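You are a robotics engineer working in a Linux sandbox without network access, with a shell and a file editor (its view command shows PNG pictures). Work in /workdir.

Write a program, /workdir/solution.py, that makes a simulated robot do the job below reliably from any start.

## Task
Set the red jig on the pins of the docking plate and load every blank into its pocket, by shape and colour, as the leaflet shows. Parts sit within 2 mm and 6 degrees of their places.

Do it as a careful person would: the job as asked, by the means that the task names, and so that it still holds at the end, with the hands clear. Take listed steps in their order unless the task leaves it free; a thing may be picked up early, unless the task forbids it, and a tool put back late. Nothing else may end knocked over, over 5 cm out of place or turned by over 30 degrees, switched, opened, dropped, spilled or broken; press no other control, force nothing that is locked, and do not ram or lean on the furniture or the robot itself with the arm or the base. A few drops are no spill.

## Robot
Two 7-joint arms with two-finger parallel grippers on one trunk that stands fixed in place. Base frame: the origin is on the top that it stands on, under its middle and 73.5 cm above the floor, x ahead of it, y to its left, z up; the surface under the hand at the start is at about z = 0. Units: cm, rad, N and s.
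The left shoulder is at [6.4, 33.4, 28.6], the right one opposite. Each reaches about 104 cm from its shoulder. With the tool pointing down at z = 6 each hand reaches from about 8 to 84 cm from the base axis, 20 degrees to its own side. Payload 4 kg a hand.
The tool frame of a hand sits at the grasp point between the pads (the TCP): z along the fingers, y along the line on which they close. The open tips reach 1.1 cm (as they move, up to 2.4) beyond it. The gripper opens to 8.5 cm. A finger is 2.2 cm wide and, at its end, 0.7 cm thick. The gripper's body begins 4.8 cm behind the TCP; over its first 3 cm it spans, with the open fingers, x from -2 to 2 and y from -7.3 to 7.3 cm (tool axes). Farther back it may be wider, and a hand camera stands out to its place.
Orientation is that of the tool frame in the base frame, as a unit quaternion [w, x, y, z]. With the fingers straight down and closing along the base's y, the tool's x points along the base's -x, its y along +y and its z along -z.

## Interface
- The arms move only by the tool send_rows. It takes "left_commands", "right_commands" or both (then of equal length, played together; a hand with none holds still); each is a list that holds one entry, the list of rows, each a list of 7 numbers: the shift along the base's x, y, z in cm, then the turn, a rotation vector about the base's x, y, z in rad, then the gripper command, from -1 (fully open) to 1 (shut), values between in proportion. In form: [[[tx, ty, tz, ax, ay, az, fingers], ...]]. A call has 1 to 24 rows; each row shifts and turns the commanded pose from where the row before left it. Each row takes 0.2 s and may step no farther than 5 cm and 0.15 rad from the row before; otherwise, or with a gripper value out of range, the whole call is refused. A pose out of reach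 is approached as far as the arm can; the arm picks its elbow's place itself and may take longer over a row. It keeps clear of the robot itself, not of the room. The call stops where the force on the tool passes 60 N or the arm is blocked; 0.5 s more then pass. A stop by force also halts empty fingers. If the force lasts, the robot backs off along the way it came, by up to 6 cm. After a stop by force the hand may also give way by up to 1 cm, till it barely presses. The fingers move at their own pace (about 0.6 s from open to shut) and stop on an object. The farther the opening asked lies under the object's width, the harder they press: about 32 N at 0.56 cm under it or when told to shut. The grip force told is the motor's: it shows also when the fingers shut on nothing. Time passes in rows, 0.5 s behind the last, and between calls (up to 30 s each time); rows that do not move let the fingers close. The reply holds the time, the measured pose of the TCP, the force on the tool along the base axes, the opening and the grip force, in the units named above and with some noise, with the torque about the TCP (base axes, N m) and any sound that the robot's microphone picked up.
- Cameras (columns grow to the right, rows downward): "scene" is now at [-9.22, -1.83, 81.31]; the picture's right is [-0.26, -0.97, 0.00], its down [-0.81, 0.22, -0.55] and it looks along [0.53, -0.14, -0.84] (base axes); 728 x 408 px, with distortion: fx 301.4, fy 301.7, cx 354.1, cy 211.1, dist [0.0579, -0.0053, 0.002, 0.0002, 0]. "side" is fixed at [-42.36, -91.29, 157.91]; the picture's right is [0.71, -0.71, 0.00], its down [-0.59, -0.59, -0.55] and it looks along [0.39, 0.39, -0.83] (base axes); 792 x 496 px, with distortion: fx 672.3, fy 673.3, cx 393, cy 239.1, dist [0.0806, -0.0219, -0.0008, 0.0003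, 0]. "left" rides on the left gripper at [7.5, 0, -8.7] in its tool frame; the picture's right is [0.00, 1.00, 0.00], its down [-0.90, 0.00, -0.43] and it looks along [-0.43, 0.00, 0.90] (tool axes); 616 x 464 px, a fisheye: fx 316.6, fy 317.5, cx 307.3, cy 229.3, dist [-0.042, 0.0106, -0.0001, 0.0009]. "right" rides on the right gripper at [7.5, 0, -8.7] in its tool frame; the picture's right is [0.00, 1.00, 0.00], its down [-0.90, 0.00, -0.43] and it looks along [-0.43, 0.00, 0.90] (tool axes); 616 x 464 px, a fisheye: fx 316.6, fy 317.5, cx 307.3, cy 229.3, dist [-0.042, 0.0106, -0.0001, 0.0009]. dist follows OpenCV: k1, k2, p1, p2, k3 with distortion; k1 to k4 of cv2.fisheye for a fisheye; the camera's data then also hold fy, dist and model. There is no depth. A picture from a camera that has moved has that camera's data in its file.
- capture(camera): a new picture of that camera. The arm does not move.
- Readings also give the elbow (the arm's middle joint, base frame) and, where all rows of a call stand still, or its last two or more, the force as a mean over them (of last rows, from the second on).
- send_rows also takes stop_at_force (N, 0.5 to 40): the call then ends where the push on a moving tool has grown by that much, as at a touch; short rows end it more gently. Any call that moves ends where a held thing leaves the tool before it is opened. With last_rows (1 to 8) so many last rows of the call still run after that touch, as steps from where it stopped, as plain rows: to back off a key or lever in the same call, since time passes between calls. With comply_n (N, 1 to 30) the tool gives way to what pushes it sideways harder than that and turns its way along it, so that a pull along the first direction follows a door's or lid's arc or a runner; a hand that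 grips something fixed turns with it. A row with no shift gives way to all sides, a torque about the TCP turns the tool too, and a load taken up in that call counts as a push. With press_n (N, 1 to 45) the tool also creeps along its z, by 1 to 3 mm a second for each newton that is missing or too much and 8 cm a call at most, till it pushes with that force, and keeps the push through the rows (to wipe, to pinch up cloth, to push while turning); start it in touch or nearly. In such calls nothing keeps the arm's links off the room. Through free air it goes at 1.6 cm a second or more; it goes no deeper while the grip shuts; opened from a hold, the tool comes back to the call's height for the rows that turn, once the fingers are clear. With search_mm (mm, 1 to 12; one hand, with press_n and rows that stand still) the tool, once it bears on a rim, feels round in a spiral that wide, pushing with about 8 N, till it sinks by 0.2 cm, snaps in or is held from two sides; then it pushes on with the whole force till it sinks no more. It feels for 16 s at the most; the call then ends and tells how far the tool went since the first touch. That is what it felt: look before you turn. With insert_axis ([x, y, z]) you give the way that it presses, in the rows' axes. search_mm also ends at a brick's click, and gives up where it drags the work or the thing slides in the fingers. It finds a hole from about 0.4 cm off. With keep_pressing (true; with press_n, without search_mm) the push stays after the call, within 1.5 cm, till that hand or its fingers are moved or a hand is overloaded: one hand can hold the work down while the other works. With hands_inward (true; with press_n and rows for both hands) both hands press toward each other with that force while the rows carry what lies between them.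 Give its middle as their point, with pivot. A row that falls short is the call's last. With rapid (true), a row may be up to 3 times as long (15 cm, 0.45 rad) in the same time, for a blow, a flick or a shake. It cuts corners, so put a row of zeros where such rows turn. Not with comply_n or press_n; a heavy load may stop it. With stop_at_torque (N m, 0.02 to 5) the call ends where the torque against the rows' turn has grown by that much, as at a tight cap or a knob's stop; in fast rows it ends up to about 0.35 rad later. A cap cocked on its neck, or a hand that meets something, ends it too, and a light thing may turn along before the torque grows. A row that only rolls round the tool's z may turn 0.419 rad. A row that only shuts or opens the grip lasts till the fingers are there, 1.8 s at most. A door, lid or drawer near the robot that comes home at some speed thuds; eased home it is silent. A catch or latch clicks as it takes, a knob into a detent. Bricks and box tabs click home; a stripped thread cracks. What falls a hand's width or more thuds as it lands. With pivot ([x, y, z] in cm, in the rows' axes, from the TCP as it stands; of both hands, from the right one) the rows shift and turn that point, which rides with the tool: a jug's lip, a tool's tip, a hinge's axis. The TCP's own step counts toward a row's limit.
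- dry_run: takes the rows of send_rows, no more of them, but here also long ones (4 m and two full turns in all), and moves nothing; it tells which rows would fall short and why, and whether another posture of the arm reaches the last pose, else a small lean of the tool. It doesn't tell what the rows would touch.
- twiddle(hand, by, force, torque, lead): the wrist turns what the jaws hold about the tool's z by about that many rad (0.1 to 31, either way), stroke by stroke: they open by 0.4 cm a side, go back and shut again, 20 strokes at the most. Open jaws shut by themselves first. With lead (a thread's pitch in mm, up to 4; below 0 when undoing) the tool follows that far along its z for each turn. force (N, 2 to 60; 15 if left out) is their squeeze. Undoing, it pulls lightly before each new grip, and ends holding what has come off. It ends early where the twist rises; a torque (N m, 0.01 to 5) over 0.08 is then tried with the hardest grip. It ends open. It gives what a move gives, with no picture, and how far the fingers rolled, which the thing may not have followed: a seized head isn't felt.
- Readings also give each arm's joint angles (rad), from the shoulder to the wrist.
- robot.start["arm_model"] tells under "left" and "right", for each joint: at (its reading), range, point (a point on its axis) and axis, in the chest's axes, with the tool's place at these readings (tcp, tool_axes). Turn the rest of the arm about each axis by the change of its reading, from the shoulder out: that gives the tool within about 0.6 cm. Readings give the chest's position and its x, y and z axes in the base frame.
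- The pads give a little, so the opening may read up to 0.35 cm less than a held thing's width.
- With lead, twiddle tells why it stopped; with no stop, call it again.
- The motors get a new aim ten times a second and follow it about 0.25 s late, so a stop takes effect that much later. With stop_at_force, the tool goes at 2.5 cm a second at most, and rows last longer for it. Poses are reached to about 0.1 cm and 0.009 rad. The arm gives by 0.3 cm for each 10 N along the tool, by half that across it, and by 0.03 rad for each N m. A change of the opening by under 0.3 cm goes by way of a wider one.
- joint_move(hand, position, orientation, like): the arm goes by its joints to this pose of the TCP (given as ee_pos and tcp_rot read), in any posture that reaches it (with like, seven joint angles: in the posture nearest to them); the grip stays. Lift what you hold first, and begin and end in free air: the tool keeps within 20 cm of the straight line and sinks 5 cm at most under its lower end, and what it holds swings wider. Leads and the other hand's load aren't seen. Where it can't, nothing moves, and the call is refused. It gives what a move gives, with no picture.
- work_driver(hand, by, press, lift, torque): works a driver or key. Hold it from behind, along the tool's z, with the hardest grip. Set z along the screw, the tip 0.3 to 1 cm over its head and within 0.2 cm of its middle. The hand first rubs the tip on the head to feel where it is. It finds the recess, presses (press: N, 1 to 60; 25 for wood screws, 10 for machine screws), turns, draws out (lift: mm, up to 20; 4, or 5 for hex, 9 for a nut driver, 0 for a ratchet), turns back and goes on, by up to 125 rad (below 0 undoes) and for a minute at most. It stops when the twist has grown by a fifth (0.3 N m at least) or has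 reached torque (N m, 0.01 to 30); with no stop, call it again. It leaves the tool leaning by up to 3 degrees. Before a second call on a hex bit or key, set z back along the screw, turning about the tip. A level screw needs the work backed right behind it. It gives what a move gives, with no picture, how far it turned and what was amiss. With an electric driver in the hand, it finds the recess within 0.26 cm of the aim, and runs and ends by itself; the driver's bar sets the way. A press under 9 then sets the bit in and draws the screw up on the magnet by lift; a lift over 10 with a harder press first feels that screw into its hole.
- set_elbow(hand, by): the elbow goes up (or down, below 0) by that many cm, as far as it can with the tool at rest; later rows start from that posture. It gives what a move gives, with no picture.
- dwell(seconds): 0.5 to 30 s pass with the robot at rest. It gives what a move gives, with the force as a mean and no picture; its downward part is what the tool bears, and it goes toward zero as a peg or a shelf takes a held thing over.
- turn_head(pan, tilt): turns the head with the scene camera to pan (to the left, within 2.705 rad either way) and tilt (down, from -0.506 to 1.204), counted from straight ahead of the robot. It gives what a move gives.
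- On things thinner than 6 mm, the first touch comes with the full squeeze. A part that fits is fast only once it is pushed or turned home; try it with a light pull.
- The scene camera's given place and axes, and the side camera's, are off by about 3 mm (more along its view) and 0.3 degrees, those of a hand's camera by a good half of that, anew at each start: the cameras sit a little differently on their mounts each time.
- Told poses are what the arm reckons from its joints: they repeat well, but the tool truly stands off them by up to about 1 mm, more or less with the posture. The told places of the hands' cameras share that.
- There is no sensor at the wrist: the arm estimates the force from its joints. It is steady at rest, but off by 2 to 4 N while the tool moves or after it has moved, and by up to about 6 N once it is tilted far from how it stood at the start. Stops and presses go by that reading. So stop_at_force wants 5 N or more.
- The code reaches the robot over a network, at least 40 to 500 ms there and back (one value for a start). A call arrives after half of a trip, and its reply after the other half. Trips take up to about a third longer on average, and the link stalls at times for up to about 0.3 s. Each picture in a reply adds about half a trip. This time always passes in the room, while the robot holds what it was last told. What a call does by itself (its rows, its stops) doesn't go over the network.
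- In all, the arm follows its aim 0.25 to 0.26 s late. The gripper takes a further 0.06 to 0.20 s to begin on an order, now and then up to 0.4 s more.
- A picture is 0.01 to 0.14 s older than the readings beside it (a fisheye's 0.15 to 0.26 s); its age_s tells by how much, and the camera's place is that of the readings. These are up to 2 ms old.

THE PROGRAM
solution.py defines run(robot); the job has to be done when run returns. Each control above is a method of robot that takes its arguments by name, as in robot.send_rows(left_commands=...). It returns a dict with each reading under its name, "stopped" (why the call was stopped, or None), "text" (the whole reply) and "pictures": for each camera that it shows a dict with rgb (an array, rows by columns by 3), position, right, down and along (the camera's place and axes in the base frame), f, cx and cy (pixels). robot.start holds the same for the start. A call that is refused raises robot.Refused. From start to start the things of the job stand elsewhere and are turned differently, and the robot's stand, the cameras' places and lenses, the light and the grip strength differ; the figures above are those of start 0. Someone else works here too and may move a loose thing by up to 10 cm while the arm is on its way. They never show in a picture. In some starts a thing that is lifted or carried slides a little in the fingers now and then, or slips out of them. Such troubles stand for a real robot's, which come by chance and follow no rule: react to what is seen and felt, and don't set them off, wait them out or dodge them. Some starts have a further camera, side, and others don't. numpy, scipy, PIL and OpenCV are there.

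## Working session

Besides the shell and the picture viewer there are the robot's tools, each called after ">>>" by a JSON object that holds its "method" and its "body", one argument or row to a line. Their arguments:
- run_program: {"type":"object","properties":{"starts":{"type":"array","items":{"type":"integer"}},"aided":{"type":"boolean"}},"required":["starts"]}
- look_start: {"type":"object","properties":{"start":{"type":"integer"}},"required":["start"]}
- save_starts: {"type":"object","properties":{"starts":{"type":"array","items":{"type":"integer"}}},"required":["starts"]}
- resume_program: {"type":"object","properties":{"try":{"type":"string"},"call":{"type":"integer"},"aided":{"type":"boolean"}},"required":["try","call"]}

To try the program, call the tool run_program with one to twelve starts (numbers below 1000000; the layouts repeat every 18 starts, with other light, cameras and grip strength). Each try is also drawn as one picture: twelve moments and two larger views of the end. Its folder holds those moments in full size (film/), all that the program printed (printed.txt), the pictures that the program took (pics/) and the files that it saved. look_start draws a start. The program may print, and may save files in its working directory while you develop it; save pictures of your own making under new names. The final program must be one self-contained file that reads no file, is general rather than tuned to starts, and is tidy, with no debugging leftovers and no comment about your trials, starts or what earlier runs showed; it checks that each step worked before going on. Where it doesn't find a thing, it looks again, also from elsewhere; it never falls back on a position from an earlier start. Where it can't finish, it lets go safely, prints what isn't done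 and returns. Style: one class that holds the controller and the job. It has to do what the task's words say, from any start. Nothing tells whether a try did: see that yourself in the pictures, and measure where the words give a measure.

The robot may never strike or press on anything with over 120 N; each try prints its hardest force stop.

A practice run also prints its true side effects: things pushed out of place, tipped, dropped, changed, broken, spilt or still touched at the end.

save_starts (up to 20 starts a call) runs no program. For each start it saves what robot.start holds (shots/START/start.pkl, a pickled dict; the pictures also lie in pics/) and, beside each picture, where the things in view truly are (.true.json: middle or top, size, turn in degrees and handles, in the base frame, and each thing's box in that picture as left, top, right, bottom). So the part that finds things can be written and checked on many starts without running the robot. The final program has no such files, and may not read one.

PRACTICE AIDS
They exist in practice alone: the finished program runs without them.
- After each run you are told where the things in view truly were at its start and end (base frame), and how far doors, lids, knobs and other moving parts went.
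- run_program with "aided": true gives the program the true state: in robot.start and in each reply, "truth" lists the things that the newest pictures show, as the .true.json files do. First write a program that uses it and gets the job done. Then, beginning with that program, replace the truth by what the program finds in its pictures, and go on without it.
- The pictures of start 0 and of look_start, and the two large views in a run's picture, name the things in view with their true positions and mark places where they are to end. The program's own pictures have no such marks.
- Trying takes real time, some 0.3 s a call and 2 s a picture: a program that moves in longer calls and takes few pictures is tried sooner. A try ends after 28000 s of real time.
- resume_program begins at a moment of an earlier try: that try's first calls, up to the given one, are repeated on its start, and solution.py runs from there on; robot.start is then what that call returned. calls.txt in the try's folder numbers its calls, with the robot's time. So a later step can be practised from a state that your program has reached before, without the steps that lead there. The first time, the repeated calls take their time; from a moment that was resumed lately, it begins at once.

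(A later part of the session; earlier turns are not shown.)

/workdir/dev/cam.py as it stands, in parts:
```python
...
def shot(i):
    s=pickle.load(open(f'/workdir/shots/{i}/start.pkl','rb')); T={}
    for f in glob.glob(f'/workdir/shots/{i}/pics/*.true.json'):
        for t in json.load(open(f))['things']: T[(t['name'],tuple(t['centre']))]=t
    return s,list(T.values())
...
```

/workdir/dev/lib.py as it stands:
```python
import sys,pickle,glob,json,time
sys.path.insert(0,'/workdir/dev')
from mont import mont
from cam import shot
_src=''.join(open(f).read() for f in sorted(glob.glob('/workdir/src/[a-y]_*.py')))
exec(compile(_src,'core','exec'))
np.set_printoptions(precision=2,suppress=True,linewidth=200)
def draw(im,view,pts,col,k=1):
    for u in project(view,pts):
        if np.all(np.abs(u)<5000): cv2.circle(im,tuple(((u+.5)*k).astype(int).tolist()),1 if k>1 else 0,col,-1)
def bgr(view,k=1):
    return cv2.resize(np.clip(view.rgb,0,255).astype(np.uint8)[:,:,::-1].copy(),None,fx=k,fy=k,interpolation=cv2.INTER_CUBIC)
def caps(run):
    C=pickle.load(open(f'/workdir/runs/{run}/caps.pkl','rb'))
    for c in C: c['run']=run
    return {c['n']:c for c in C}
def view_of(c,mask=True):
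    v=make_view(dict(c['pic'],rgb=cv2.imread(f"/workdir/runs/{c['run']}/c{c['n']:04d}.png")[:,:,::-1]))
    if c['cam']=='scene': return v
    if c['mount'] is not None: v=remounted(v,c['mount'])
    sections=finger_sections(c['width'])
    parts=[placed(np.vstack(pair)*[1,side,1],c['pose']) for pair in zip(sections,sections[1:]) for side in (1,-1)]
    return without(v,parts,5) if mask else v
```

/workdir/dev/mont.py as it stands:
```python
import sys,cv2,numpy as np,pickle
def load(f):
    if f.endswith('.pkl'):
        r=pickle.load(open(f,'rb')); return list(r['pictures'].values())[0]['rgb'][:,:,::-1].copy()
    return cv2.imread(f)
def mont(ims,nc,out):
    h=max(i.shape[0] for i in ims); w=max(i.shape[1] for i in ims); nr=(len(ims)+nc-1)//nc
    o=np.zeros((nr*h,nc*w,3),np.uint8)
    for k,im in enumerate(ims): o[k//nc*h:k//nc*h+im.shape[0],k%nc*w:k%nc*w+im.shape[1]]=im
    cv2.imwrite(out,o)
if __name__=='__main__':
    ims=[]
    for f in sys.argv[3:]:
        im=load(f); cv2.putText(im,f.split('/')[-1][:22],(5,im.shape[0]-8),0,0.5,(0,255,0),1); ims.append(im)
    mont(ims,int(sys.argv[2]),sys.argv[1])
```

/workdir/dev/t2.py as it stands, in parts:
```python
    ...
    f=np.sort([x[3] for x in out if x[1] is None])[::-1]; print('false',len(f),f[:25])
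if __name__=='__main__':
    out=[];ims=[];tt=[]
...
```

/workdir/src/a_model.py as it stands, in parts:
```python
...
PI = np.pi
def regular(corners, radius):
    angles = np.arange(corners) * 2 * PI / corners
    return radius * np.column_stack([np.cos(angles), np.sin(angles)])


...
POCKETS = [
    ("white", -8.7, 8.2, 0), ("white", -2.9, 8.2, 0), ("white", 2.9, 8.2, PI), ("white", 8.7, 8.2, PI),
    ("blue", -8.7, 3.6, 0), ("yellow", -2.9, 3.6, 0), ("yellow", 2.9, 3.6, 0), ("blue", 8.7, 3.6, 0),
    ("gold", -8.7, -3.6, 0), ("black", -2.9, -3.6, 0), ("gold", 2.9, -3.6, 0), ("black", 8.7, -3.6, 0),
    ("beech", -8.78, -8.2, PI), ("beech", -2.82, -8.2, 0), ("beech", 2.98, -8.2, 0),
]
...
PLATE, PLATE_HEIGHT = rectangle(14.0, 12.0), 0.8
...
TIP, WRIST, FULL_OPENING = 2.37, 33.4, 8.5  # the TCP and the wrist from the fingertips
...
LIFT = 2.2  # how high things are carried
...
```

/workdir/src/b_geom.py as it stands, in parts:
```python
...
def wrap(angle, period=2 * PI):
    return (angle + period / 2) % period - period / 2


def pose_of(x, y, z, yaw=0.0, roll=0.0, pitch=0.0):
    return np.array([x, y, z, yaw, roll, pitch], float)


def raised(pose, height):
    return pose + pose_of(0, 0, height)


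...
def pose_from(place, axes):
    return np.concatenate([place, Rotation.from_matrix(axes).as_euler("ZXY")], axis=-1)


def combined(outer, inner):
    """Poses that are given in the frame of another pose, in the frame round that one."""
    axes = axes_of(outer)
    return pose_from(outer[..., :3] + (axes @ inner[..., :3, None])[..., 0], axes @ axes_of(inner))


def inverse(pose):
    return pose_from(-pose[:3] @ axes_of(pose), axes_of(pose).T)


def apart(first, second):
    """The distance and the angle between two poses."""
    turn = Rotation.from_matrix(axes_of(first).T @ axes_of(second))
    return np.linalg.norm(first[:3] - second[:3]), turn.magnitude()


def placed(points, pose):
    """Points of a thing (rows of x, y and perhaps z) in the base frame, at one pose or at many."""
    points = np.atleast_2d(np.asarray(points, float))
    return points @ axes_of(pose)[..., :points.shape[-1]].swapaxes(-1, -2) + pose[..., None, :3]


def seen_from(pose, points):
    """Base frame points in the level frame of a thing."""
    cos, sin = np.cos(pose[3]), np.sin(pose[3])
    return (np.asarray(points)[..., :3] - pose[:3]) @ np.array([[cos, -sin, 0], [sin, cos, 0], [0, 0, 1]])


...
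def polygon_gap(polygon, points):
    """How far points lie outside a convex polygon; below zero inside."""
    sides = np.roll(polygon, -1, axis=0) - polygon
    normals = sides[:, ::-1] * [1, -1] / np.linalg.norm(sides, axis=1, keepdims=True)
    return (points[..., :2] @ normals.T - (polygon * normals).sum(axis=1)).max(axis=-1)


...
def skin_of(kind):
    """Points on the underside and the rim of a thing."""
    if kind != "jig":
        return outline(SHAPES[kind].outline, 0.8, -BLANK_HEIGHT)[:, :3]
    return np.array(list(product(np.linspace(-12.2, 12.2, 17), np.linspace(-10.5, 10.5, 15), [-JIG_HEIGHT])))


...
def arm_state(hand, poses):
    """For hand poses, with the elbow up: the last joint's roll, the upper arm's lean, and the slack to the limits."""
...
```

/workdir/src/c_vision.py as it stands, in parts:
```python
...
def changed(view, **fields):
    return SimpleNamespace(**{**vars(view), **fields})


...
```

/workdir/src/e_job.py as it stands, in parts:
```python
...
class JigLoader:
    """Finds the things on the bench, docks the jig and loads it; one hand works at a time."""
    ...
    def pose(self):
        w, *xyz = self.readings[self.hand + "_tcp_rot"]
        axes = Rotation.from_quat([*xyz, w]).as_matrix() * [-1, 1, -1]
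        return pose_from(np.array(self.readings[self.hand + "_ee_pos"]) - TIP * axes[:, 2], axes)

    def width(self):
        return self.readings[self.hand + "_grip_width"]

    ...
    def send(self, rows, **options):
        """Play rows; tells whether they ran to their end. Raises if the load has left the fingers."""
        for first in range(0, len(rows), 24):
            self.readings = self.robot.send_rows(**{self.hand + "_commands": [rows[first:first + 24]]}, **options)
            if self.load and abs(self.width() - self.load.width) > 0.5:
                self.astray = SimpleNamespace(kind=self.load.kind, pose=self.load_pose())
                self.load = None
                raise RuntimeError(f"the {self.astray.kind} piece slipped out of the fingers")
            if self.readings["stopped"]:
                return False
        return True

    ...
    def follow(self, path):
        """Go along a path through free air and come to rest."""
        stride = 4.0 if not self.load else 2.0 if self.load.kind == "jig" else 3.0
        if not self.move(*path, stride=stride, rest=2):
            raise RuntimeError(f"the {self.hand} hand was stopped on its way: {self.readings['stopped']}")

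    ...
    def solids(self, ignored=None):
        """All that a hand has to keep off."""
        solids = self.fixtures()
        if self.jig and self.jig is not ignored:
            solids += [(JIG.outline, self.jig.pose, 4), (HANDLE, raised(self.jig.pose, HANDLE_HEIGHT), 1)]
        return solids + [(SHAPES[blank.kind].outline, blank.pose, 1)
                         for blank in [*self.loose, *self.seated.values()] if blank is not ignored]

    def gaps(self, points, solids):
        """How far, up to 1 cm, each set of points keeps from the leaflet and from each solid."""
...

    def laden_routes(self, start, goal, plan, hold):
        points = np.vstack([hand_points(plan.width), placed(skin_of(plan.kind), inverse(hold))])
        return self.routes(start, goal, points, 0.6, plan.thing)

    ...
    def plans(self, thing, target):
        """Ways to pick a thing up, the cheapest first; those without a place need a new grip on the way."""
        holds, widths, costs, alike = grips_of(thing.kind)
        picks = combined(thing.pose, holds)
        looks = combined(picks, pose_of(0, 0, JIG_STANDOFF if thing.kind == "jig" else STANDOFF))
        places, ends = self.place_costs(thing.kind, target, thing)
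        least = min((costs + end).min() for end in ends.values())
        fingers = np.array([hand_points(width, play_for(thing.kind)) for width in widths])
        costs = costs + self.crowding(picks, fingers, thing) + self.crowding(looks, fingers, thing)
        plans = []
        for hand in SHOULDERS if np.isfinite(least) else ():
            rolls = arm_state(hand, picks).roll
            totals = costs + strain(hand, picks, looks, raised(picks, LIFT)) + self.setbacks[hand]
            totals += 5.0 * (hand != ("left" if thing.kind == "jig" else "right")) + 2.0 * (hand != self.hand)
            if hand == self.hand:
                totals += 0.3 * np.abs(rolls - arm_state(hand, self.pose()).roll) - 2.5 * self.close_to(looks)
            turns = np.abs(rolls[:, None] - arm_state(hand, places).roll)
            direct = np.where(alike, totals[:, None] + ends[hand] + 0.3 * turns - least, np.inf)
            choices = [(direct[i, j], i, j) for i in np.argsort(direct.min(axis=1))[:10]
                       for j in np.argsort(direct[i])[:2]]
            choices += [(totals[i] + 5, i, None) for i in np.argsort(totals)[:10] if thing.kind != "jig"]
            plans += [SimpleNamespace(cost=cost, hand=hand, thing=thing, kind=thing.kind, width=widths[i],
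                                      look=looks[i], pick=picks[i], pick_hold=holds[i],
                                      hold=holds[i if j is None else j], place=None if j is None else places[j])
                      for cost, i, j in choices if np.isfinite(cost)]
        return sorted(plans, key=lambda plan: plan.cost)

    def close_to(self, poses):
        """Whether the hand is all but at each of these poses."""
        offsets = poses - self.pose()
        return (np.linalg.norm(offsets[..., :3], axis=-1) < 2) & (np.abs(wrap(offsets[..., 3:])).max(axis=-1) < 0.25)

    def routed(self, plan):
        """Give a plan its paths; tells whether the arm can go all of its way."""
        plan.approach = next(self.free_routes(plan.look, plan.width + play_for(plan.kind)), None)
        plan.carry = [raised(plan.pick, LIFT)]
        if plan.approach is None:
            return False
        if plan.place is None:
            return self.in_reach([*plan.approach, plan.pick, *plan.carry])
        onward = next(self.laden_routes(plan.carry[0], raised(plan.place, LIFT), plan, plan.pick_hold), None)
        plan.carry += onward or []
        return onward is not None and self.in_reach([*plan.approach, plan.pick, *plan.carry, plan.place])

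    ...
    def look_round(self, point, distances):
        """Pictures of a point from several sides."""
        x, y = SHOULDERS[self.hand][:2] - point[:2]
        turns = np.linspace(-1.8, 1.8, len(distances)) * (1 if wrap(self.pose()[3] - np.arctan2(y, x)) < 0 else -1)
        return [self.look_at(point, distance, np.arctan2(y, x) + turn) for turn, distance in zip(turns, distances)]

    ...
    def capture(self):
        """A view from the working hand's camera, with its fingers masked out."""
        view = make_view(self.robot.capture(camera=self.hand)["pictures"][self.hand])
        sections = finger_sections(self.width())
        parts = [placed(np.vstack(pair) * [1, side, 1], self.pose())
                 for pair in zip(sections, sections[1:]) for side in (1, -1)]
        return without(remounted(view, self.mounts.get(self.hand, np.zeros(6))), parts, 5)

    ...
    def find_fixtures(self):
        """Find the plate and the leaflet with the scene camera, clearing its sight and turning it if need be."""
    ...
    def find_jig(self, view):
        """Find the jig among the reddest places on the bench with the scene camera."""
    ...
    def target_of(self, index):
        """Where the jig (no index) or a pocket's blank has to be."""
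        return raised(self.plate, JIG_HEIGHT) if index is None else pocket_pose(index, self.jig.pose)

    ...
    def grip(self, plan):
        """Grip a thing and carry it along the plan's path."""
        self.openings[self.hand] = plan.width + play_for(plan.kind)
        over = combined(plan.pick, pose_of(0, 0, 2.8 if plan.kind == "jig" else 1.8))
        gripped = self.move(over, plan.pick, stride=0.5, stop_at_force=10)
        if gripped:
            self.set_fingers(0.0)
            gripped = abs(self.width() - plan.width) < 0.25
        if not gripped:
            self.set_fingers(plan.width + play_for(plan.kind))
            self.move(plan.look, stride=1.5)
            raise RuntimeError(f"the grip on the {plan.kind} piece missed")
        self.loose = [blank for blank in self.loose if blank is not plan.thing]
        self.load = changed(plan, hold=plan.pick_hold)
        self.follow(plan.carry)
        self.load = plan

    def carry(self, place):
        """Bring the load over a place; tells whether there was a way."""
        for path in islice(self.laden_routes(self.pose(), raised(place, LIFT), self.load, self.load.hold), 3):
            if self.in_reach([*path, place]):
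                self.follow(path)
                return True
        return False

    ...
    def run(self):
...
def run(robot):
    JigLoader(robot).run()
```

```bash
                self.release()
            if self.plate is not None:
                self.park()
        except (RuntimeError, self.robot.Refused) as trouble:
            print(f"While taking the hand clear: {trouble}.")
        undone = [] if self.docked else ["the jig isn't on its pins"]
        undone += [f"pocket {index + 1} lacks its {pocket[0]} blank"
                   for index, pocket in enumerate(POCKETS) if not self.done(index)]
        print("Not done: " + "; ".join(undone) + "." if undone else "The jig is docked and loaded.")

    def run(self):
        try:
            self.find_jig(self.find_fixtures())
            self.use("left")
            self.measure_plate()
            self.bring(None)
            for _ in range(3 if self.docked else 0):
                for index in range(len(POCKETS)):
                    self.bring(index)
                if not self.load:
                    self.inspect()
                if len(self.seated) == len(POCKETS):
                    break
        except (RuntimeError, self.robot.Refused) as trouble:
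            print(f"Stopping: {trouble}.")
        finally:
            self.finish()


def run(robot):
    JigLoader(robot).run()
E
python - <<'E'
def sub(path, old, new, count=1):
    s=open(path).read(); assert old in s, (path, old); open(path,'w').write(s.replace(old,new,count))
a='/workdir/src/a_model.py'; b='/workdir/src/b_geom.py'; d='/workdir/src/d_blanks.py'
sub(a,"ATTEMPTS = 7\n","LIKELY, SURE = 0.57, 0.7  # scores of a blank's match\nATTEMPTS, LOOKS, SURVEYS = 8, 10, 20  # for one thing: grips, and close looks and wide looks before a grip\n")
sub(b,"costs.append(cost + extra + 6 * abs(tilt) + 3 * max(-tilt, 0))","costs.append(cost + extra + tilt_cost(tilt))")
sub(b,'''@lru_cache
def grips_of''','''def play_for(kind):
    return 2 * GRIP_PLAY if kind == "jig" else GRIP_PLAY


def tilt_cost(tilt):
    """A hand works best upright, and sees least when its camera is on the low side."""
    return 6 * np.abs(tilt) + 3 * np.maximum(-tilt, 0)


@lru_cache
def grips_of''')
sub(b,'''def rows_along''','''def strain(hand, *poses):
    """The cost of how close an arm comes to its limits at these poses; endless beyond them."""
    slack = np.min([arm_state(hand, pose).slack for pose in poses], axis=0)
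    return np.where(slack < 0, np.inf, 2 * np.maximum(1 - slack, 0))


def paths_between(start, goal):
    """Paths between two poses, turning either way, at several heights and with detours; the shortest first."""
    detours = [(0, 0, 0.5, 0.5), (0, 0, 0, 1), (0, 0, 1, 0)]
    detours += [(x, y, 0.5, turned) for x, y in [*regular(8, 8), *regular(8, 20)] for turned in (0, 0.5, 1)]
    short, paths = wrap(goal[3] - start[3]), []
    for turn, rise in product((short, short - np.copysign(2 * PI, short)), (None, 0, 2.5, 7, 15, 27)):
        end = np.array([*goal[:3], start[3] + turn, *goal[4:]])
        first, last = start.copy(), end.copy()
        if rise is not None:
            first[2] = last[2] = max(start[2], end[2], min(start[2], end[2]) + rise)
        for x, y, gone, turned in detours:
            via = first + (last - first) * np.repeat([gone, turned], 3) + pose_of(x, y, 0)
            paths.append(np.array([start, first, via, last, end]))
    legs = np.diff(paths, axis=1)
    lengths = np.maximum(np.linalg.norm(legs[..., :3] * [1, 1, 2], axis=2), 20 * np.linalg.norm(legs[..., 3:], axis=2))
    order = np.argsort(lengths.sum(axis=1).round(3), kind="stable")
    return [paths[index][[0, 1, 3, 4]] if index % len(detours) == 0 else paths[index] for index in order]


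def rows_along''')
sub(b,'''def between(path''','''def resting(pose, heights, tolerance):
    """A measured pose set level at one of these heights, if it is close to that."""
    height = min(heights, key=lambda height: abs(height - pose[2]))
    flat = abs(height - pose[2]) < tolerance and np.hypot(*pose[4:]) < 0.12
    return pose_of(*pose[:2], height, pose[3]) if flat else pose


def pocket_pose(index, jig):
    """The pose of a blank that sits in its pocket."""
    _, x, y, turn = POCKETS[index]
    return combined(jig, pose_of(x, y, BLANK_HEIGHT - POCKET_DEPTH, turn))


def between(path''')
sub(d,'''def pixel_size''','''def colour_doubt(views, kind, pose):
    """How much the colours in several views speak against a blank of this kind at a pose, on any ground."""
    colours = [blank_colours(view, SHAPES[kind].outline, pose) for view in views]
    return np.median([colour_doubts(*seen, on_table=False)[kind] for seen in colours])


def pixel_size''')
s=open(d).read(); i=s.index('def trace_blank')
s=s[:i]+'''def trace_blank(views, kind, near):
    """A blank of a known kind near a place, at any height and lean, from several views; or None."""
    shape, best = SHAPES[kind], None
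    freedom = [0.3, 0.3, 0.3, 0.1 * (shape is not ROUND), 0.2, 0.2]
    for height in RESTING_HEIGHTS:
        centre = np.array([*near[:2], height])
        maps = np.mean([edge_maps(view, level_grid(centre, 13, 0.12), 12) for view in views], axis=0)
        maps = np.array([cv2.dilate(layer, np.ones((3, 3), np.uint8)) for layer in maps])
        pose = search_edges(views[0], maps, centre, 0.12, outline(shape.outline, 0.3), turns_of(shape), 9)[1]
        fit = fit_edges(views, blank_edges(shape.outline), pose, freedom, (8, 6, 4, 3, 2))
        score = fit.share * min(fit.count / 80, 1) - 0.5 * colour_doubt(views, kind, fit.pose)
        if score > (best.score if best else 0.4):
            best = SimpleNamespace(kind=kind, pose=resting(fit.pose, RESTING_HEIGHTS, 0.25), score=score, pixel=0.0)
    return best
'''
open(d,'w').write(s)
sub(a,"BENCH_FRONT,","RESTING_HEIGHTS = (1.4, 2.2, 2.6, 3.2, 4.0)  # a blank's top on: table, plate, pocket, jig, seated blank\nBENCH_FRONT,")
E
python - <<'E'
s=open('/workdir/dev/z_dev.py').read()
s=s.replace("""            r = f(**k); s.n += 1""","""            if _tm.time() - s.t0 > _LIMIT: raise SystemExit('out of real time')
            r = f(**k); s.n += 1""")
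s=s.replace("class _Proxy:","_LIMIT = 1500\n_fits = []\n_fit_edges = fit_edges\ndef fit_edges(views, edges, pose, *a, **k):\n    r = _fit_edges(views, edges, pose, *a, **k); r.first = pose; _fits.append(r); del _fits[:-3]; return r\nclass _Proxy:")
s=s.replace("jig, fit, pose = job.last_aim","jig, fit = _fits[-2:]; pose = fit.first")
s=s.replace("hook('lower', lambda r, p: print('LOWER %.2f' % r, (job.pose() - p)[:2]))","hook('lower', lambda r, p, o: print('LOWER %.2f' % r, (job.pose() - p)[:2]))")
s=s.replace("'%.2f %d d %.2f a %.3f' % (job.last_fit[0].share, job.last_fit[0].count, *job.last_fit[1:]), _true(px, POCKETS[i][0], job.pocket_pose(i, job.jig.pose))","'%.2f %d' % (_fits[-1].share, _fits[-1].count), _fits[-1].pose - _fits[-1].first, _true(px, POCKETS[i][0], job.target_of(i))")
s=s.replace("    except Exception: _tb.print_exc","    except BaseException: _tb.print_exc")
s=s.replace("hook('note_blanks', lambda r, v:","hook('note_blanks', lambda r, *v:")
s=s.replace("{st[-3:]}'","{\"/\".join(st[-4:])} {name if name != \"send_rows\" else \"\"}'").replace("[:110]","[:200]")
open('/workdir/dev/z_dev.py','w').write(s)
E
cd /workdir && dev/build.sh && awk 'length>120{print FILENAME": "FNR}' src/*.py
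```

```text
1414 solution.py
src/d_blanks.py: 89
```

```bash
cd /workdir && python - <<'E'
def sub(path, old, new, count=1):
    s=open(path).read(); assert old in s, (path, old); open(path,'w').write(s.replace(old,new,count))
e='src/e_job.py'
sub(e,'''        self.load = changed(plan, hold=plan.pick_hold)
        self.follow(plan.carry)
        self.load = plan
''','''        self.load = plan
        self.follow(plan.carry)
''')
sub(e,'''            if hand == self.hand:
                totals += 0.3 * np.abs(rolls - arm_state(hand, self.pose()).roll) - 2.5 * self.close_to(looks)
''','''            ready = self.close_to(looks) * (hand == self.hand)
            if hand == self.hand:
                totals += 0.3 * np.abs(rolls - arm_state(hand, self.pose()).roll) - ready
''')
sub(e,"np.where(alike, totals[:, None] + ends[hand]","np.where(alike, (totals - 1.5 * ready)[:, None] + ends[hand]")
sub(e,"(totals[i] + 5, i, None)","(totals[i] + 6, i, None)")
sub(e,"laden_routes(plan.carry[0], raised(plan.place, LIFT), plan, plan.pick_hold)","laden_routes(plan.carry[0], raised(plan.place, LIFT), plan)")
sub(e,"raised(place, LIFT), self.load, self.load.hold), 3)","raised(place, LIFT), self.load), 3)")
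sub(e,"def laden_routes(self, start, goal, plan, hold):","def laden_routes(self, start, goal, plan):")
sub(e,"placed(skin_of(plan.kind), inverse(hold))","placed(skin_of(plan.kind), inverse(plan.hold))")
sub(e,'''look=looks[i], pick=picks[i], pick_hold=holds[i],
                                      hold=holds[i if j is None else j], place=None if j is None else places[j])''','''look=looks[i], pick=picks[i], hold=holds[i if j is None else j],
                                      place=None if j is None else places[j])''')
E
cat dev/cam.py | sed -n 1,60p | grep -n "def shot" -A6
cat > dev/layouts.py <<'E'
from lib import *
import os
L={}
for s in sorted(map(int,os.listdir('shots'))):
    st=pickle.load(open(f'shots/{s}/start.pkl','rb'))
    class R: start=st
    J=JigLoader(R())
    try: v=J.find_fixtures(); J.find_jig(v)
    except Exception as e: print(s,'ERR',repr(e)); continue
    T=[]
    for f in glob.glob(f'shots/{s}/pics/*.true.json'):
        for t in json.load(open(f))['things']:
            if not any(t['name']==u['name'] and t['centre']==u['centre'] for u in T): T.append(t)
    jig=[t for t in T if t['name']=='red jig'][0]
    n=sum('blank' in t['name'] for t in T)
    print(s,s%18,n,J.plate[:4],J.leaflet[:4],'jig err',J.jig.pose[:2]-jig['centre'][:2],round(np.degrees(wrap(J.jig.pose[3]-np.radians(jig['yaw'])))),sorted({t['name'] for t in T if 'blank' not in t['name']}))
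    L[s]=dict(start={k:v for k,v in st.items() if k not in('pictures',)},plate=J.plate,leaflet=J.leaflet,things=T)
pickle.dump(L,open('dev/layouts.pkl','wb'))
E
python dev/layouts.py
```

```text
25:def shot(i):
26-    s=pickle.load(open(f'/workdir/shots/{i}/start.pkl','rb')); T={}
27-    for f in glob.glob(f'/workdir/shots/{i}/pics/*.true.json'):
28-        for t in json.load(open(f))['things']: T[(t['name'],tuple(t['centre']))]=t
29-    return s,list(T.values())
30-def ray(c,uv):
31-    m=(np.array(uv,float)-c.c)/c.f
0 0 15 [ 36.63 -12.99   0.8   -1.57] [ 49.13 -10.89   0.    -1.61] jig err [0.73 1.41] 0 ['red jig']
1 1 15 [36.18  6.09  0.8  -1.57] [54.93  5.36  0.   -1.6 ] jig err [0.58 0.39] 1 ['red jig']
2 2 15 [35.65  5.9   0.8  -1.57] [53.9  11.95  0.   -1.6 ] jig err [-0.25 -0.  ] 0 ['red jig']
3 3 15 [36.89  5.74  0.8  -1.57] [58.14  4.58  0.   -1.6 ] jig err [0.99 0.04] 0 ['red jig']
4 4 15 [35.82 11.37  0.8  -1.56] [55.57 14.26  0.   -1.56] jig err [0.12 0.57] 1 ['red jig']
5 5 15 [36.58  6.14  0.8  -1.57] [53.58 11.67  0.   -1.6 ] jig err [0.73 0.7 ] 0 ['red jig']
6 6 15 [35.69  5.93  0.8  -1.57] [49.94 -0.31  0.   -1.56] jig err [-0.01  0.03] -1 ['red jig']
7 7 15 [36.03  6.08  0.8  -1.57] [56.03  8.83  0.   -1.55] jig err [0.33 0.48] -1 ['red jig']
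8 8 15 [35.96 11.14  0.8  -1.57] [55.96  7.69  0.   -1.56] jig err [0.06 0.24] 0 ['red jig']
9 9 15 [ 27.06 -24.07   0.8   -1.57] [ 46.06 -15.24   0.    -1.68] jig err [1.09 0.1 ] 0 ['red jig']
10 10 15 [36.39  6.39  0.8  -1.57] [55.39  4.7   0.   -1.55] jig err [0.59 0.79] -1 ['red jig']
11 11 15 [31.58 10.5   0.8  -1.57] [48.83 12.68  0.   -1.64] jig err [ 1.08 -0.3 ] 0 ['red jig']
12 12 15 [30.59 11.12  0.8  -1.57] [47.34 19.78  0.   -1.63] jig err [0.19 0.52] -1 ['red jig']
13 13 15 [35.42  5.82  0.8  -1.57] [53.67  5.59  0.   -1.59] jig err [-0.18 -0.08] -1 ['red jig']
14 14 15 [35.67  6.44  0.8  -1.56] [53.67  5.82  0.   -1.56] jig err [-0.33  0.44] 0 ['red jig']
15 15 15 [ 36.13 -14.37   0.8   -1.57] [ 54.88 -12.07   0.    -1.48] jig err [ 0.23 -0.17] 1 ['red jig']
16 16 15 [36.66  6.79  0.8  -1.57] [57.16  5.64  0.   -1.57] jig err [1.06 0.89] 1 ['red jig']
17 17 15 [36.31  5.67  0.8  -1.57] [55.31 11.92  0.   -1.67] jig err [ 0.71 -0.19] -1 ['red jig']
18 0 15 [ 35.65 -13.43   0.8   -1.57] [ 47.9  -11.99   0.    -1.61] jig err [0.08 0.51] 0 ['red jig']
19 1 15 [36.34  6.19  0.8  -1.57] [55.09  6.01  0.   -1.61] jig err [0.54 0.49] 1 ['red jig']
27 9 15 [ 26.15 -23.73   0.8   -1.57] [ 44.9  -14.71   0.    -1.69] jig err [0.22 0.4 ] 0 ['red jig']
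34 16 15 [36.28  6.34  0.8  -1.57] [56.53  5.14  0.   -1.55] jig err [0.58 0.74] 1 ['red jig']
1000 10 15 [36.22  6.3   0.8  -1.57] [54.47  4.54  0.   -1.5 ] jig err [0.72 0.2 ] 1 ['red jig']
5003 17 15 [36.78  6.18  0.8  -1.57] [56.28 12.77  0.   -1.66] jig err [0.88 0.68] 1 ['red jig']
77777 17 15 [35.5   5.73  0.8  -1.57] [54.25 12.49  0.   -1.68] jig err [-0.1   0.03] 1 ['red jig']
123456 12 15 [31.06 10.91  0.8  -1.57] [47.56 20.18  0.   -1.63] jig err [0.36 0.41] -1 ['red jig']
200016 0 15 [ 36.47 -14.18   0.8   -1.56] [ 48.72 -12.8    0.    -1.58] jig err [0.37 0.02] 0 ['red jig']
999999 9 15 [ 25.51 -24.07   0.8   -1.57] [ 44.01 -15.61   0.    -1.69] jig err [-0.33 -0.19] 0 ['red jig']
```

```bash
cd /workdir && cat > dev/mock.py <<'E'
"""Kinematic stand-in for the robot: tests planning only."""
from lib import *
import sys,copy
L=pickle.load(open('dev/layouts.pkl','rb'))
class Mock:
    class Refused(Exception): pass
    def __init__(s,lay,seed):
        s.start=copy.deepcopy(lay['start']); s.r=copy.deepcopy(s.start); s.things=[]; s.held=None; s.rows=0; s.calls=0; s.caps=0
        rng=np.random.default_rng(seed)
        for t in lay['things']:
            kind='jig' if t['name']=='red jig' else t['name'].split()[0]
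            s.things.append(SimpleNamespace(kind=kind,pose=pose_of(*t['centre'][:2],1.0 if kind=='jig' else 1.4,np.radians(t['yaw']))))
        s.rng=rng
    def hp(s,h):
        w,*xyz=s.r[h+'_tcp_rot']; A=Rotation.from_quat([*xyz,w]).as_matrix()*[-1,1,-1]
        return pose_from(np.array(s.r[h+'_ee_pos'])-TIP*A[:,2],A)
    def send_rows(s,**k):
        h='left' if 'left_commands' in k else 'right'; rows=k[h+'_commands'][0]; assert 1<=len(rows)<=24; s.rows+=len(rows)+2.5; s.calls+=1
        s.r=dict(s.r,stopped=None)
        for row in rows:
            assert np.linalg.norm(row[:3])<=5 and np.linalg.norm(row[3:6])<=0.15 and -1<=row[6]<=1,row
            w,*xyz=s.r[h+'_tcp_rot']; q=(Rotation.from_rotvec(row[3:6])*Rotation.from_quat([*xyz,w])).as_quat()
            s.r[h+'_tcp_rot']=[q[3],*q[:3]]; s.r[h+'_ee_pos']=list(np.array(s.r[h+'_ee_pos'])+row[:3])
            o=(1-row[6])*4.25; p=s.hp(h)
            if s.held and s.held[0]==h:
                t=s.held[1]; t.pose=combined(p,s.held[2]); floor=1.0 if t.kind=='jig' else 1.4
                if polygon_gap(PLATE,seen_from(s.job.plate,t.pose))<0: floor=1.8 if t.kind=='jig' else 2.6
                if t.pose[2]<floor-1e-3:
                    s.r[h+'_ee_pos'][2]+=floor-t.pose[2]; t.pose[2]=floor; s.r['stopped']='force'; break
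                if o>0.1: s.held=None; s.r[h+'_grip_width']=o
            elif o<0.1:
                t=min(s.things,key=lambda t:np.linalg.norm(t.pose[:2]-p[:2])); s.held=(h,t,combined(inverse(p),t.pose)); s.r[h+'_grip_width']=s.job._plan.width
            else: s.r[h+'_grip_width']=o
        s.r[h+'_elbow']=[0,0,99]
        return s.r
    def dry_run(s,**k): s.calls+=1; return dict(text='ok')
    def set_elbow(s,**k): return s.r
class Job(JigLoader):
    def __init__(s,robot,lay): super().__init__(robot); s.lay=lay; s.log=[]
    def find_fixtures(s): s.plate,s.leaflet=s.lay['plate'],s.lay['leaflet']
    def find_jig(s,v): s.jig=SimpleNamespace(kind='jig',pose=[t for t in s.robot.things if t.kind=='jig'][0].pose.copy())
    def capture(s): s.robot.caps+=1; return s.pose()
    def calibrate(s): s.look_round(s.jig.pose[:3],(16,8,12)); s.mounts[s.hand]=np.zeros(6)
    def measure_plate(s): s.look_round(s.plate[:3],(15,15))
    def note_blanks(s,p,expected=()):
        c=placed([(2,0,0)],p)[0]
        for t in s.robot.things:
            if t.kind!='jig' and t.pose[2]<1.5 and np.linalg.norm(t.pose[:2]-c[:2])<10+p[2]:
                s.loose=[b for b in s.loose if np.linalg.norm(b.pose[:2]-t.pose[:2])>1]+[SimpleNamespace(kind=t.kind,pose=t.pose.copy(),score=1,pixel=.1)]
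    def observe(s,thing):
        v=s.capture()
        if thing.kind=='jig': return thing
        s.note_blanks(v); return min(s.loose,key=lambda b:np.linalg.norm(b.pose[:2]-thing.pose[:2]))
    def grip(s,plan):
        s._plan=plan; s.log.append(f"{plan.kind[:3]}{'' if plan.hand=='right' else 'L'}{'' if plan.place is not None else '*'}:{plan.pick[5]:.2f}/{plan.cost:.0f}".replace(':0.00',':').replace(':-0.00',':')); return super().grip(plan)
    def aim(s,i): s.capture(); return s.load.place
    def sight_jig(s,v,n): return n
    def sits_in_pocket(s,i,v): return any(t.kind==POCKETS[i][0] and apart(t.pose,s.target_of(i))[0]<.1 for t in s.robot.things)
def trial(n,moves=0,seed=0):
    lay=L[n]; R=Mock(lay,seed); J=Job(R,lay); R.job=J; t0=time.time()
    if moves:
        J.find_fixtures(); J.find_jig(0); B=[t for t in R.things if t.kind!='jig']
        for t in R.rng.choice(B,moves,replace=False):
            for _ in range(50):
                a=R.rng.uniform(0,2*PI); p=t.pose+pose_of(*(R.rng.uniform(4,10)*np.array([np.cos(a),np.sin(a)])),0,R.rng.uniform(-1,1))
                J.loose=[u for u in B if u is not t]
                if J.gaps(placed(regular(12,2.3),raised(p,-1))[None],J.solids()).min()>0.3 and p[0]>3: t.pose=p; break
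        J.loose=[]
    J.run()
    print(f'== {n} seed {seed} seated {len(J.seated)} cpu {time.time()-t0:.0f} sim {R.rows*.2:.0f} calls {R.calls} caps {R.caps} surveys {J.surveys}',' '.join(J.log),flush=True)
    return J
if __name__=='__main__':
    moves=int(sys.argv[1]); seed=int(sys.argv[2])
    for n in map(int,sys.argv[3:]): trial(n,moves,seed)
E
export OMP_NUM_THREADS=1 OPENBLAS_NUM_THREADS=1; (timeout 550 python dev/mock.py 0 0 0 1 2 3 4 5 6 7 8 > dev/m1.log 2>&1 &); timeout 550 python dev/mock.py 0 0 9 10 11 12 13 14 15 16 17 > dev/m2.log 2>&1; cat dev/m1.log dev/m2.log | grep -v "^The jig is"
```

```text
== 0 seed 0 seated 15 cpu 5 sim 359 calls 185 caps 61 surveys 2 jigL:/-1 whi:/-2 whi:-0.17/-0 whi:-0.78/5 whi:/-2 blu:/-2 yel:/-2 yel:-0.52/3 blu:/-2 gol:/-2 bla:/-2 gol:-0.17/-1 bla:-0.52/2 bee:/-2 bee:-0.17/-1 bee:-0.17/1
Traceback (most recent call last):
  File "core", line 1327, in run
  File "core", line 908, in use
  File "core", line 903, in park
  File "core", line 740, in unwind
AttributeError: 'Mock' object has no attribute 'joint_move'

During handling of the above exception, another exception occurred:

Traceback (most recent call last):
  File "/workdir/dev/mock.py", line 74, in <module>
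    for n in map(int,sys.argv[3:]): trial(n,moves,seed)
                                    ~~~~~^^^^^^^^^^^^^^
  File "/workdir/dev/mock.py", line 69, in trial
    J.run()
    ~~~~~^^
  File "core", line 1340, in run
  File "core", line 1316, in finish
  File "core", line 903, in park
  File "core", line 740, in unwind
AttributeError: 'Mock' object has no attribute 'joint_move'
== 9 seed 0 seated 15 cpu 5 sim 393 calls 199 caps 61 surveys 1 jigL:/-2 whi:/-2 whi:/-2 whi:/-2 whi*:-0.52/13 whi:-0.35/1 blu:/-2 yel:-0.17/1 yel:/-1 blu:-0.17/-2 gol:-0.17/-1 bla:-0.17/0 gol:-0.78/7 bla:-0.35/-0 bee:-0.17/-0 bee:-0.35/-0 beeL:0.52/5
Traceback (most recent call last):
  File "core", line 1327, in run
  File "core", line 908, in use
  File "core", line 903, in park
  File "core", line 740, in unwind
AttributeError: 'Mock' object has no attribute 'joint_move'

During handling of the above exception, another exception occurred:

Traceback (most recent call last):
  File "/workdir/dev/mock.py", line 74, in <module>
    for n in map(int,sys.argv[3:]): trial(n,moves,seed)
                                    ~~~~~^^^^^^^^^^^^^^
  File "/workdir/dev/mock.py", line 69, in trial
    J.run()
    ~~~~~^^
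  File "core", line 1340, in run
  File "core", line 1316, in finish
  File "core", line 903, in park
  File "core", line 740, in unwind
AttributeError: 'Mock' object has no attribute 'joint_move'
```

```bash
cd /workdir && python - <<'E'
import pickle
L=pickle.load(open('dev/layouts.pkl','rb'))
for s,l in L.items():
    st=l['start']; print(s,st['left_ee_pos'],st['left_joint angles'],st['right_ee_pos'],st['right_joint angles'])
E
sed -i 's/    def set_elbow(s,\*\*k): return s.r/    def set_elbow(s,**k): return s.r\n    joint_move=set_elbow/' dev/mock.py
export OMP_NUM_THREADS=1 OPENBLAS_NUM_THREADS=1; (timeout 550 python dev/mock.py 0 0 0 1 2 3 4 5 6 7 8 > dev/m1.log 2>&1 &); timeout 550 python dev/mock.py 0 0 9 10 11 12 13 14 15 16 17 > dev/m2.log 2>&1; sleep 5; cat dev/m1.log dev/m2.log | grep -v "^The jig is"
```

```text
0 [37.61, -0.6, 24.19] [0.768, 0.419, -0.066, 1.541, 0.028, 1.182, 2.304] [42.04, -64.23, 24.87] [-0.611, 0.443, 0.162, 1.478, -0.075, 1.223, -2.358]
1 [54.29, 1.63, 32.64] [0.457, 0.693, -0.297, 0.822, 0.188, 1.648, 2.468] [53.78, -47.59, 25.79] [0.206, 0.586, 0.873, 1.391, -0.449, 1.368, -2.468]
2 [54.33, 1.06, 29.14] [0.466, 0.7, -0.274, 0.918, 0.175, 1.543, 2.459] [48.41, -37.91, 34.04] [0.599, 0.389, 1.072, 1.449, -0.34, 1.504, -2.679]
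3 [53.77, 8.2, 34.5] [0.304, 0.588, -0.365, 0.962, 0.197, 1.62, 2.539] [46.28, -47.76, 29.93] [0.283, 0.382, 0.923, 1.546, -0.311, 1.368, -2.47]
4 [44.47, 11.6, 29.4] [0.101, 0.389, -0.592, 1.485, 0.22, 1.33, 2.433] [42.52, -17.52, 30.9] [-0.194, 0.311, -0.792, 1.583, 0.225, 1.342, 2.515]
5 [53.61, 9.27, 25.39] [0.192, 0.623, -0.501, 1.236, 0.293, 1.353, 2.464] [35.6, -29.08, 34.39] [1.96, -0.564, 1.169, 1.791, 0.513, 1.59, 2.297]
6 [59.73, 1.47, 24.39] [0.436, 0.841, -0.258, 0.794, 0.192, 1.524, 2.52] [48.68, -58.92, 28.85] [-0.23, 0.497, 0.534, 1.314, -0.25, 1.396, -2.388]
7 [44.26, 12.73, 29.88] [0.115, 0.358, -0.525, 1.499, 0.182, 1.332, 2.482] [46.45, -28.18, 24.5] [-0.548, 0.461, -0.963, 1.691, 0.401, 1.203, 2.628]
8 [45.28, 8.03, 33.56] [0.339, 0.396, -0.353, 1.293, 0.134, 1.473, 2.463] [51.37, -32.95, 25.63] [-0.663, 0.641, -1.14, 1.515, 0.588, 1.365, 2.618]
9 [54.15, -4.3, 31.27] [0.621, 0.789, -0.11, 0.661, 0.079, 1.695, 2.452] [6.44, -80.18, 25.91] [-1.342, 0.431, 0.337, 1.48, -0.145, 1.255, -1.447]
10 [54.15, 4.46, 31.46] [0.365, 0.653, -0.377, 0.949, 0.225, 1.574, 2.473] [47.11, -34.08, 31.03] [-0.841, 0.583, -1.367, 1.529, 0.572, 1.492, 2.608]
11 [53.82, 7.61, 29.42] [0.237, 0.627, -0.506, 1.093, 0.29, 1.487, 2.459] [46.79, -27.58, 34.07] [-0.672, 0.546, -1.354, 1.447, 0.532, 1.562, 2.494]
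12 [53.79, 7.64, 28.9] [0.262, 0.62, -0.45, 1.108, 0.26, 1.468, 2.48] [44.78, -30.75, 30.21] [-0.834, 0.663, -1.557, 1.614, 0.665, 1.527, 2.389]
13 [54.35, -0.28, 34.36] [0.567, 0.721, -0.094, 0.693, 0.061, 1.731, 2.512] [51.07, -51.28, 26.93] [0.052, 0.508, 0.719, 1.414, -0.335, 1.344, -2.464]
14 [54.19, 4.05, 28.02] [0.234, 0.724, -0.689, 1.03, 0.435, 1.518, 2.33] [46.25, -37.01, 24.74] [0.794, 0.581, 1.41, 1.747, -0.593, 1.335, -2.4]
15 [54.17, -4.67, 33.73] [0.625, 0.817, -0.145, 0.525, 0.108, 1.801, 2.442] [43.51, -57.61, 30.46] [-0.276, 0.354, 0.447, 1.457, -0.154, 1.365, -2.412]
16 [45.36, 7.51, 34.6] [0.354, 0.401, -0.349, 1.253, 0.134, 1.508, 2.459] [54.72, -44.12, 25.44] [0.288, 0.593, 0.888, 1.4, -0.457, 1.36, -2.532]
17 [54.21, 3.55, 34.06] [0.4, 0.668, -0.363, 0.833, 0.223, 1.67, 2.473] [35.61, -29.11, 33.85] [1.962, -0.567, 1.176, 1.808, 0.518, 1.574, 2.293]
18 [45.34, -7.56, 35.16] [0.853, 0.644, 0.138, 0.805, -0.084, 1.698, 2.388] [40.03, -58.4, 34.75] [-0.374, 0.272, 0.37, 1.422, -0.099, 1.464, -2.398]
19 [54.1, 5.42, 33.73] [0.393, 0.627, -0.286, 0.904, 0.168, 1.628, 2.524] [41.54, -40.75, 29.96] [0.869, 0.436, 1.557, 1.751, -0.443, 1.4, -2.374]
27 [54.32, -1.24, 28.11] [0.497, 0.742, -0.29, 0.876, 0.194, 1.546, 2.423] [6.5, -80.12, 26.2] [-1.377, 0.426, 0.283, 1.473, -0.122, 1.26, -1.47]
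34 [36.69, 8.38, 33.05] [0.426, 0.218, -0.311, 1.546, 0.066, 1.386, 2.402] [52.92, -38.38, 25.47] [0.487, 0.557, 0.991, 1.504, -0.473, 1.333, -2.597]
1000 [45.49, 6.61, 27.12] [0.33, 0.457, -0.4, 1.422, 0.18, 1.297, 2.4] [43.9, -31.98, 28.46] [-0.887, 0.712, -1.611, 1.684, 0.71, 1.508, 2.349]
5003 [45.06, 9.25, 26.29] [0.223, 0.436, -0.483, 1.499, 0.208, 1.257, 2.41] [43.97, -31.96, 29.36] [-0.887, 0.696, -1.609, 1.66, 0.695, 1.525, 2.37]
77777 [54.32, 2.19, 33.73] [0.419, 0.696, -0.386, 0.796, 0.246, 1.684, 2.447] [43.78, -32.18, 29.34] [-0.897, 0.696, -1.618, 1.667, 0.696, 1.527, 2.37]
123456 [43.66, 14.4, 29.94] [0.065, 0.328, -0.541, 1.538, 0.171, 1.323, 2.519] [46.79, -27.68, 35.13] [-0.661, 0.518, -1.318, 1.417, 0.501, 1.58, 2.527]
200016 [53.48, -9.56, 25.19] [0.644, 0.894, -0.281, 0.667, 0.216, 1.599, 2.327] [49.41, -52.22, 30.63] [0.04, 0.457, 0.737, 1.368, -0.304, 1.429, -2.454]
999999 [37.39, -3.91, 32.9] [0.855, 0.422, -0.014, 1.248, 0.005, 1.471, 2.274] [6.47, -80.19, 28.29] [-1.438, 0.408, 0.19, 1.422, -0.077, 1.316, -1.508]
== 0 seed 0 seated 15 cpu 5 sim 359 calls 185 caps 61 surveys 2 jigL:/-1 whi:/-2 whi:-0.17/-0 whi:-0.78/5 whi:/-2 blu:/-2 yel:/-2 yel:-0.52/3 blu:/-2 gol:/-2 bla:/-2 gol:-0.17/-1 bla:-0.52/2 bee:/-2 bee:-0.17/-1 bee:-0.17/1
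== 1 seed 0 seated 15 cpu 5 sim 330 calls 175 caps 60 surveys 1 jigL:/-0 whi:/-2 whi:/-2 whi:/-2 whi:/-2 blu:/-2 yel:/-2 yel:-0.17/-1 blu:/-1 gol:/-2 bla:/-2 gol:/-2 bla:-0.17/-1 bee:/-2 bee:/-2 bee:-0.17/1
== 2 seed 0 seated 15 cpu 5 sim 344 calls 183 caps 60 surveys 1 jigL:-0.17/0 whi:/-2 whi:/-2 whi:/-2 whi:/-1 blu:/-2 yel:/-2 yel:-0.35/1 blu:/-1 gol:/-2 bla:/-2 gol:/-2 bla:-0.17/0 bee:/-2 bee:-0.17/-1 bee:-0.78/8
== 3 seed 0 seated 15 cpu 5 sim 337 calls 178 caps 60 surveys 1 jigL:/-1 whi:/-2 whi:/-1 whi:/-0 whi:-0.17/-1 blu:/-2 yel:/-2 yel:-0.17/-0 blu:/-2 gol:/-2 bla:-0.17/0 gol:/-1 bla:-0.35/1 bee:/-1 bee:/-2 bee:-0.78/11
== 4 seed 0 seated 15 cpu 5 sim 354 calls 182 caps 60 surveys 1 jigL:/-0 whi:/-1 whi:/-1 whi:/-1 whi:-0.35/2 blu:/-2 yel:/-2 yel:/-2 blu:/-2 gol:/-2 bla:/-2 gol:/-2 bla:/-1 bee:-0.17/-1 bee:-0.35/2 bee:-0.52/3
== 5 seed 0 seated 15 cpu 6 sim 358 calls 183 caps 60 surveys 1 jigL:/-0 whi:/-2 whi:/-2 whi:/-2 whi:/-2 blu:/-2 yel:/-0 yel:-0.17/-1 blu:/-2 gol:/-2 bla:/-1 gol:/-1 bla:-0.35/1 bee:/-2 bee:/-2 bee:-0.52/4
== 6 seed 0 seated 15 cpu 5 sim 340 calls 177 caps 60 surveys 1 jigL:/-2 whi:/-2 whi:/-1 whi:/-2 whi:/-2 blu:/-2 yel:/-2 yel:/-1 blu:/-2 gol:/-2 bla:-0.17/-0 gol:-0.17/0 bla:-0.52/2 bee:0.17/-2 bee:/-2 bee:-0.35/1
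== 7 seed 0 seated 15 cpu 6 sim 354 calls 182 caps 60 surveys 1 jigL:/-2 whi:/-2 whi:/-2 whi:/-1 whi:/2 blu:/-2 yel:/-2 yel:/-1 blu:/-2 gol:/-2 bla:/-1 gol:/-1 bla:-0.35/2 bee:/-2 bee:-0.35/-1 bee:-0.17/-1
== 8 seed 0 seated 15 cpu 5 sim 350 calls 183 caps 61 surveys 2 jigL:/-2 whi:/-2 whi:/-2 whi:/-2 whi:/-2 blu:/-2 yel:/-2 yel:-0.35/1 blu:/-2 gol:/-2 bla:/-2 gol:/-1 bla:-0.17/0 bee:/-2 bee:/-2 bee:-0.78/11
== 9 seed 0 seated 15 cpu 5 sim 393 calls 199 caps 61 surveys 1 jigL:/-2 whi:/-2 whi:/-2 whi:/-2 whi*:-0.52/13 whi:-0.35/1 blu:/-2 yel:-0.17/1 yel:/-1 blu:-0.17/-2 gol:-0.17/-1 bla:-0.17/0 gol:-0.78/7 bla:-0.35/-0 bee:-0.17/-0 bee:-0.35/-0 beeL:0.52/5
== 10 seed 0 seated 15 cpu 5 sim 339 calls 179 caps 60 surveys 1 jigL:/-2 whi:/-2 whi:/-2 whi:/-2 whi:/-1 blu:/-2 yel:/-1 yel:-0.35/1 blu:/-2 gol:/-2 bla:/-1 gol:-0.17/-1 bla:-0.35/2 bee:0.17/-1 bee:/-2 bee:-0.78/4
== 11 seed 0 seated 15 cpu 5 sim 348 calls 180 caps 60 surveys 1 jigL:/-1 whi:/-2 whi:/-2 whi:-0.17/1 whi:0.35/3 blu:/-2 yel:/-1 yel:-0.17/-0 blu:/-2 gol:/-2 bla:-0.35/2 gol:/-2 bla:-0.52/2 bee:/-2 bee:/-2 bee:-0.52/1
== 12 seed 0 seated 15 cpu 5 sim 358 calls 183 caps 60 surveys 1 jigL:-0.17/-0 whi:/-2 whi:/-2 whi:/-1 whi:-0.17/-0 blu:/-2 yel:-0.35/1 yel:-0.35/1 blu:/-2 gol:/-2 bla:-0.35/1 gol:/-2 bla:-0.52/3 bee:/-2 bee:-0.17/-0 bee:-0.52/4
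== 13 seed 0 seated 15 cpu 4 sim 339 calls 176 caps 60 surveys 1 jigL:-0.17/-0 whi:/-2 whi:/-2 whi:/-2 whi:/-1 blu:/-2 yel:/-2 yel:/-2 blu:/-2 gol:/-2 bla:-0.17/-1 gol:-0.17/0 bla:-0.52/2 bee:/-2 bee:/-2 bee:-0.52/3
== 14 seed 0 seated 15 cpu 5 sim 351 calls 179 caps 60 surveys 1 jigL:/-2 whi:/-2 whi:/-2 whi:/-1 whi:-0.35/1 blu:/-2 yel:/-2 yel:/-2 blu:/-2 gol:/-2 bla:-0.35/1 gol:/-1 bla:-0.52/4 bee:/-2 bee:/-2 bee:-0.35/-1
== 15 seed 0 seated 15 cpu 5 sim 336 calls 179 caps 61 surveys 2 jigL:/-1 whi:/-2 whi:/-2 whi:/-2 whi:-0.35/2 blu:/-2 yel:/-2 yel:-0.35/0 blu:/-2 gol:-0.17/1 bla:/-1 gol:-0.35/1 bla:-0.35/2 bee:/-2 bee:/-2 bee:-0.17/-2
Giving this up for now: no white piece that a hand can take was found.
Giving this up for now: no white piece that a hand can take was found.
Giving this up for now: no white piece that a hand can take was found.
Not done: pocket 4 lacks its white blank.
== 16 seed 0 seated 14 cpu 13 sim 614 calls 327 caps 123 surveys 61 jigL:/-0 whi:/-2 whi:/-2 whi:/-2 blu:/-2 yel:/-1 yel:-0.17/-1 blu:/-1 gol:/-2 bla:/-2 gol:/-2 bla:-0.17/1 bee:/-2 bee:-0.35/-1 bee:/-1
== 17 seed 0 seated 15 cpu 5 sim 352 calls 180 caps 60 surveys 1 jigL:-0.17/-0 whi:/-2 whi:/-2 whi:/-2 whi:/-1 blu:/-2 yel:/-2 yel:-0.35/1 blu:/-2 gol:/-2 bla:-0.35/2 gol:/-2 bla:-0.78/5 bee:-0.17/-1 bee:/-2 bee:/-2
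```

```bash
cd /workdir && ls runs/005_start16 runs/005_start16/pics shots/16/pics shots/34/pics; python - <<'E'
import sys; sys.path.insert(0,'dev')
from lib import *
s,T=shot(16); print([ (t['name'],t['centre'],t['yaw']) for t in T if t['centre'][0]<16])
fs=sorted(glob.glob('runs/005_start16/pics/*.png')); ims=[cv2.resize(cv2.imread(f),(616,464)) for f in fs[-9:]]
while len(ims)%3: ims.append(0*ims[0])
cv2.imwrite('dev/s1.png',np.vstack([np.hstack(ims[i:i+3]) for i in range(0,len(ims),3)]))
E
```

```text
runs/005_start16:
calls.txt
film
film.png
pics
printed.txt
solution.py

runs/005_start16/pics:
000_left.json
000_left.png
000_right.json
000_right.png
000_scene.json
000_scene.png
000_side.json
000_side.png

shots/16/pics:
000_left.json
000_left.png
000_left.true.json
000_right.json
000_right.png
000_right.true.json
000_scene.json
000_scene.png
000_scene.true.json
000_side.json
000_side.png
000_side.true.json

shots/34/pics:
000_left.json
000_left.png
000_left.true.json
000_right.json
000_right.png
000_right.true.json
000_scene.json
000_scene.png
000_scene.true.json
000_side.json
000_side.png
000_side.true.json
[('white name blank', [7.5, -3.2, 0.7], -97.0), ('black round blank', [15.2, -15.6, 0.7], -87.0)]
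```

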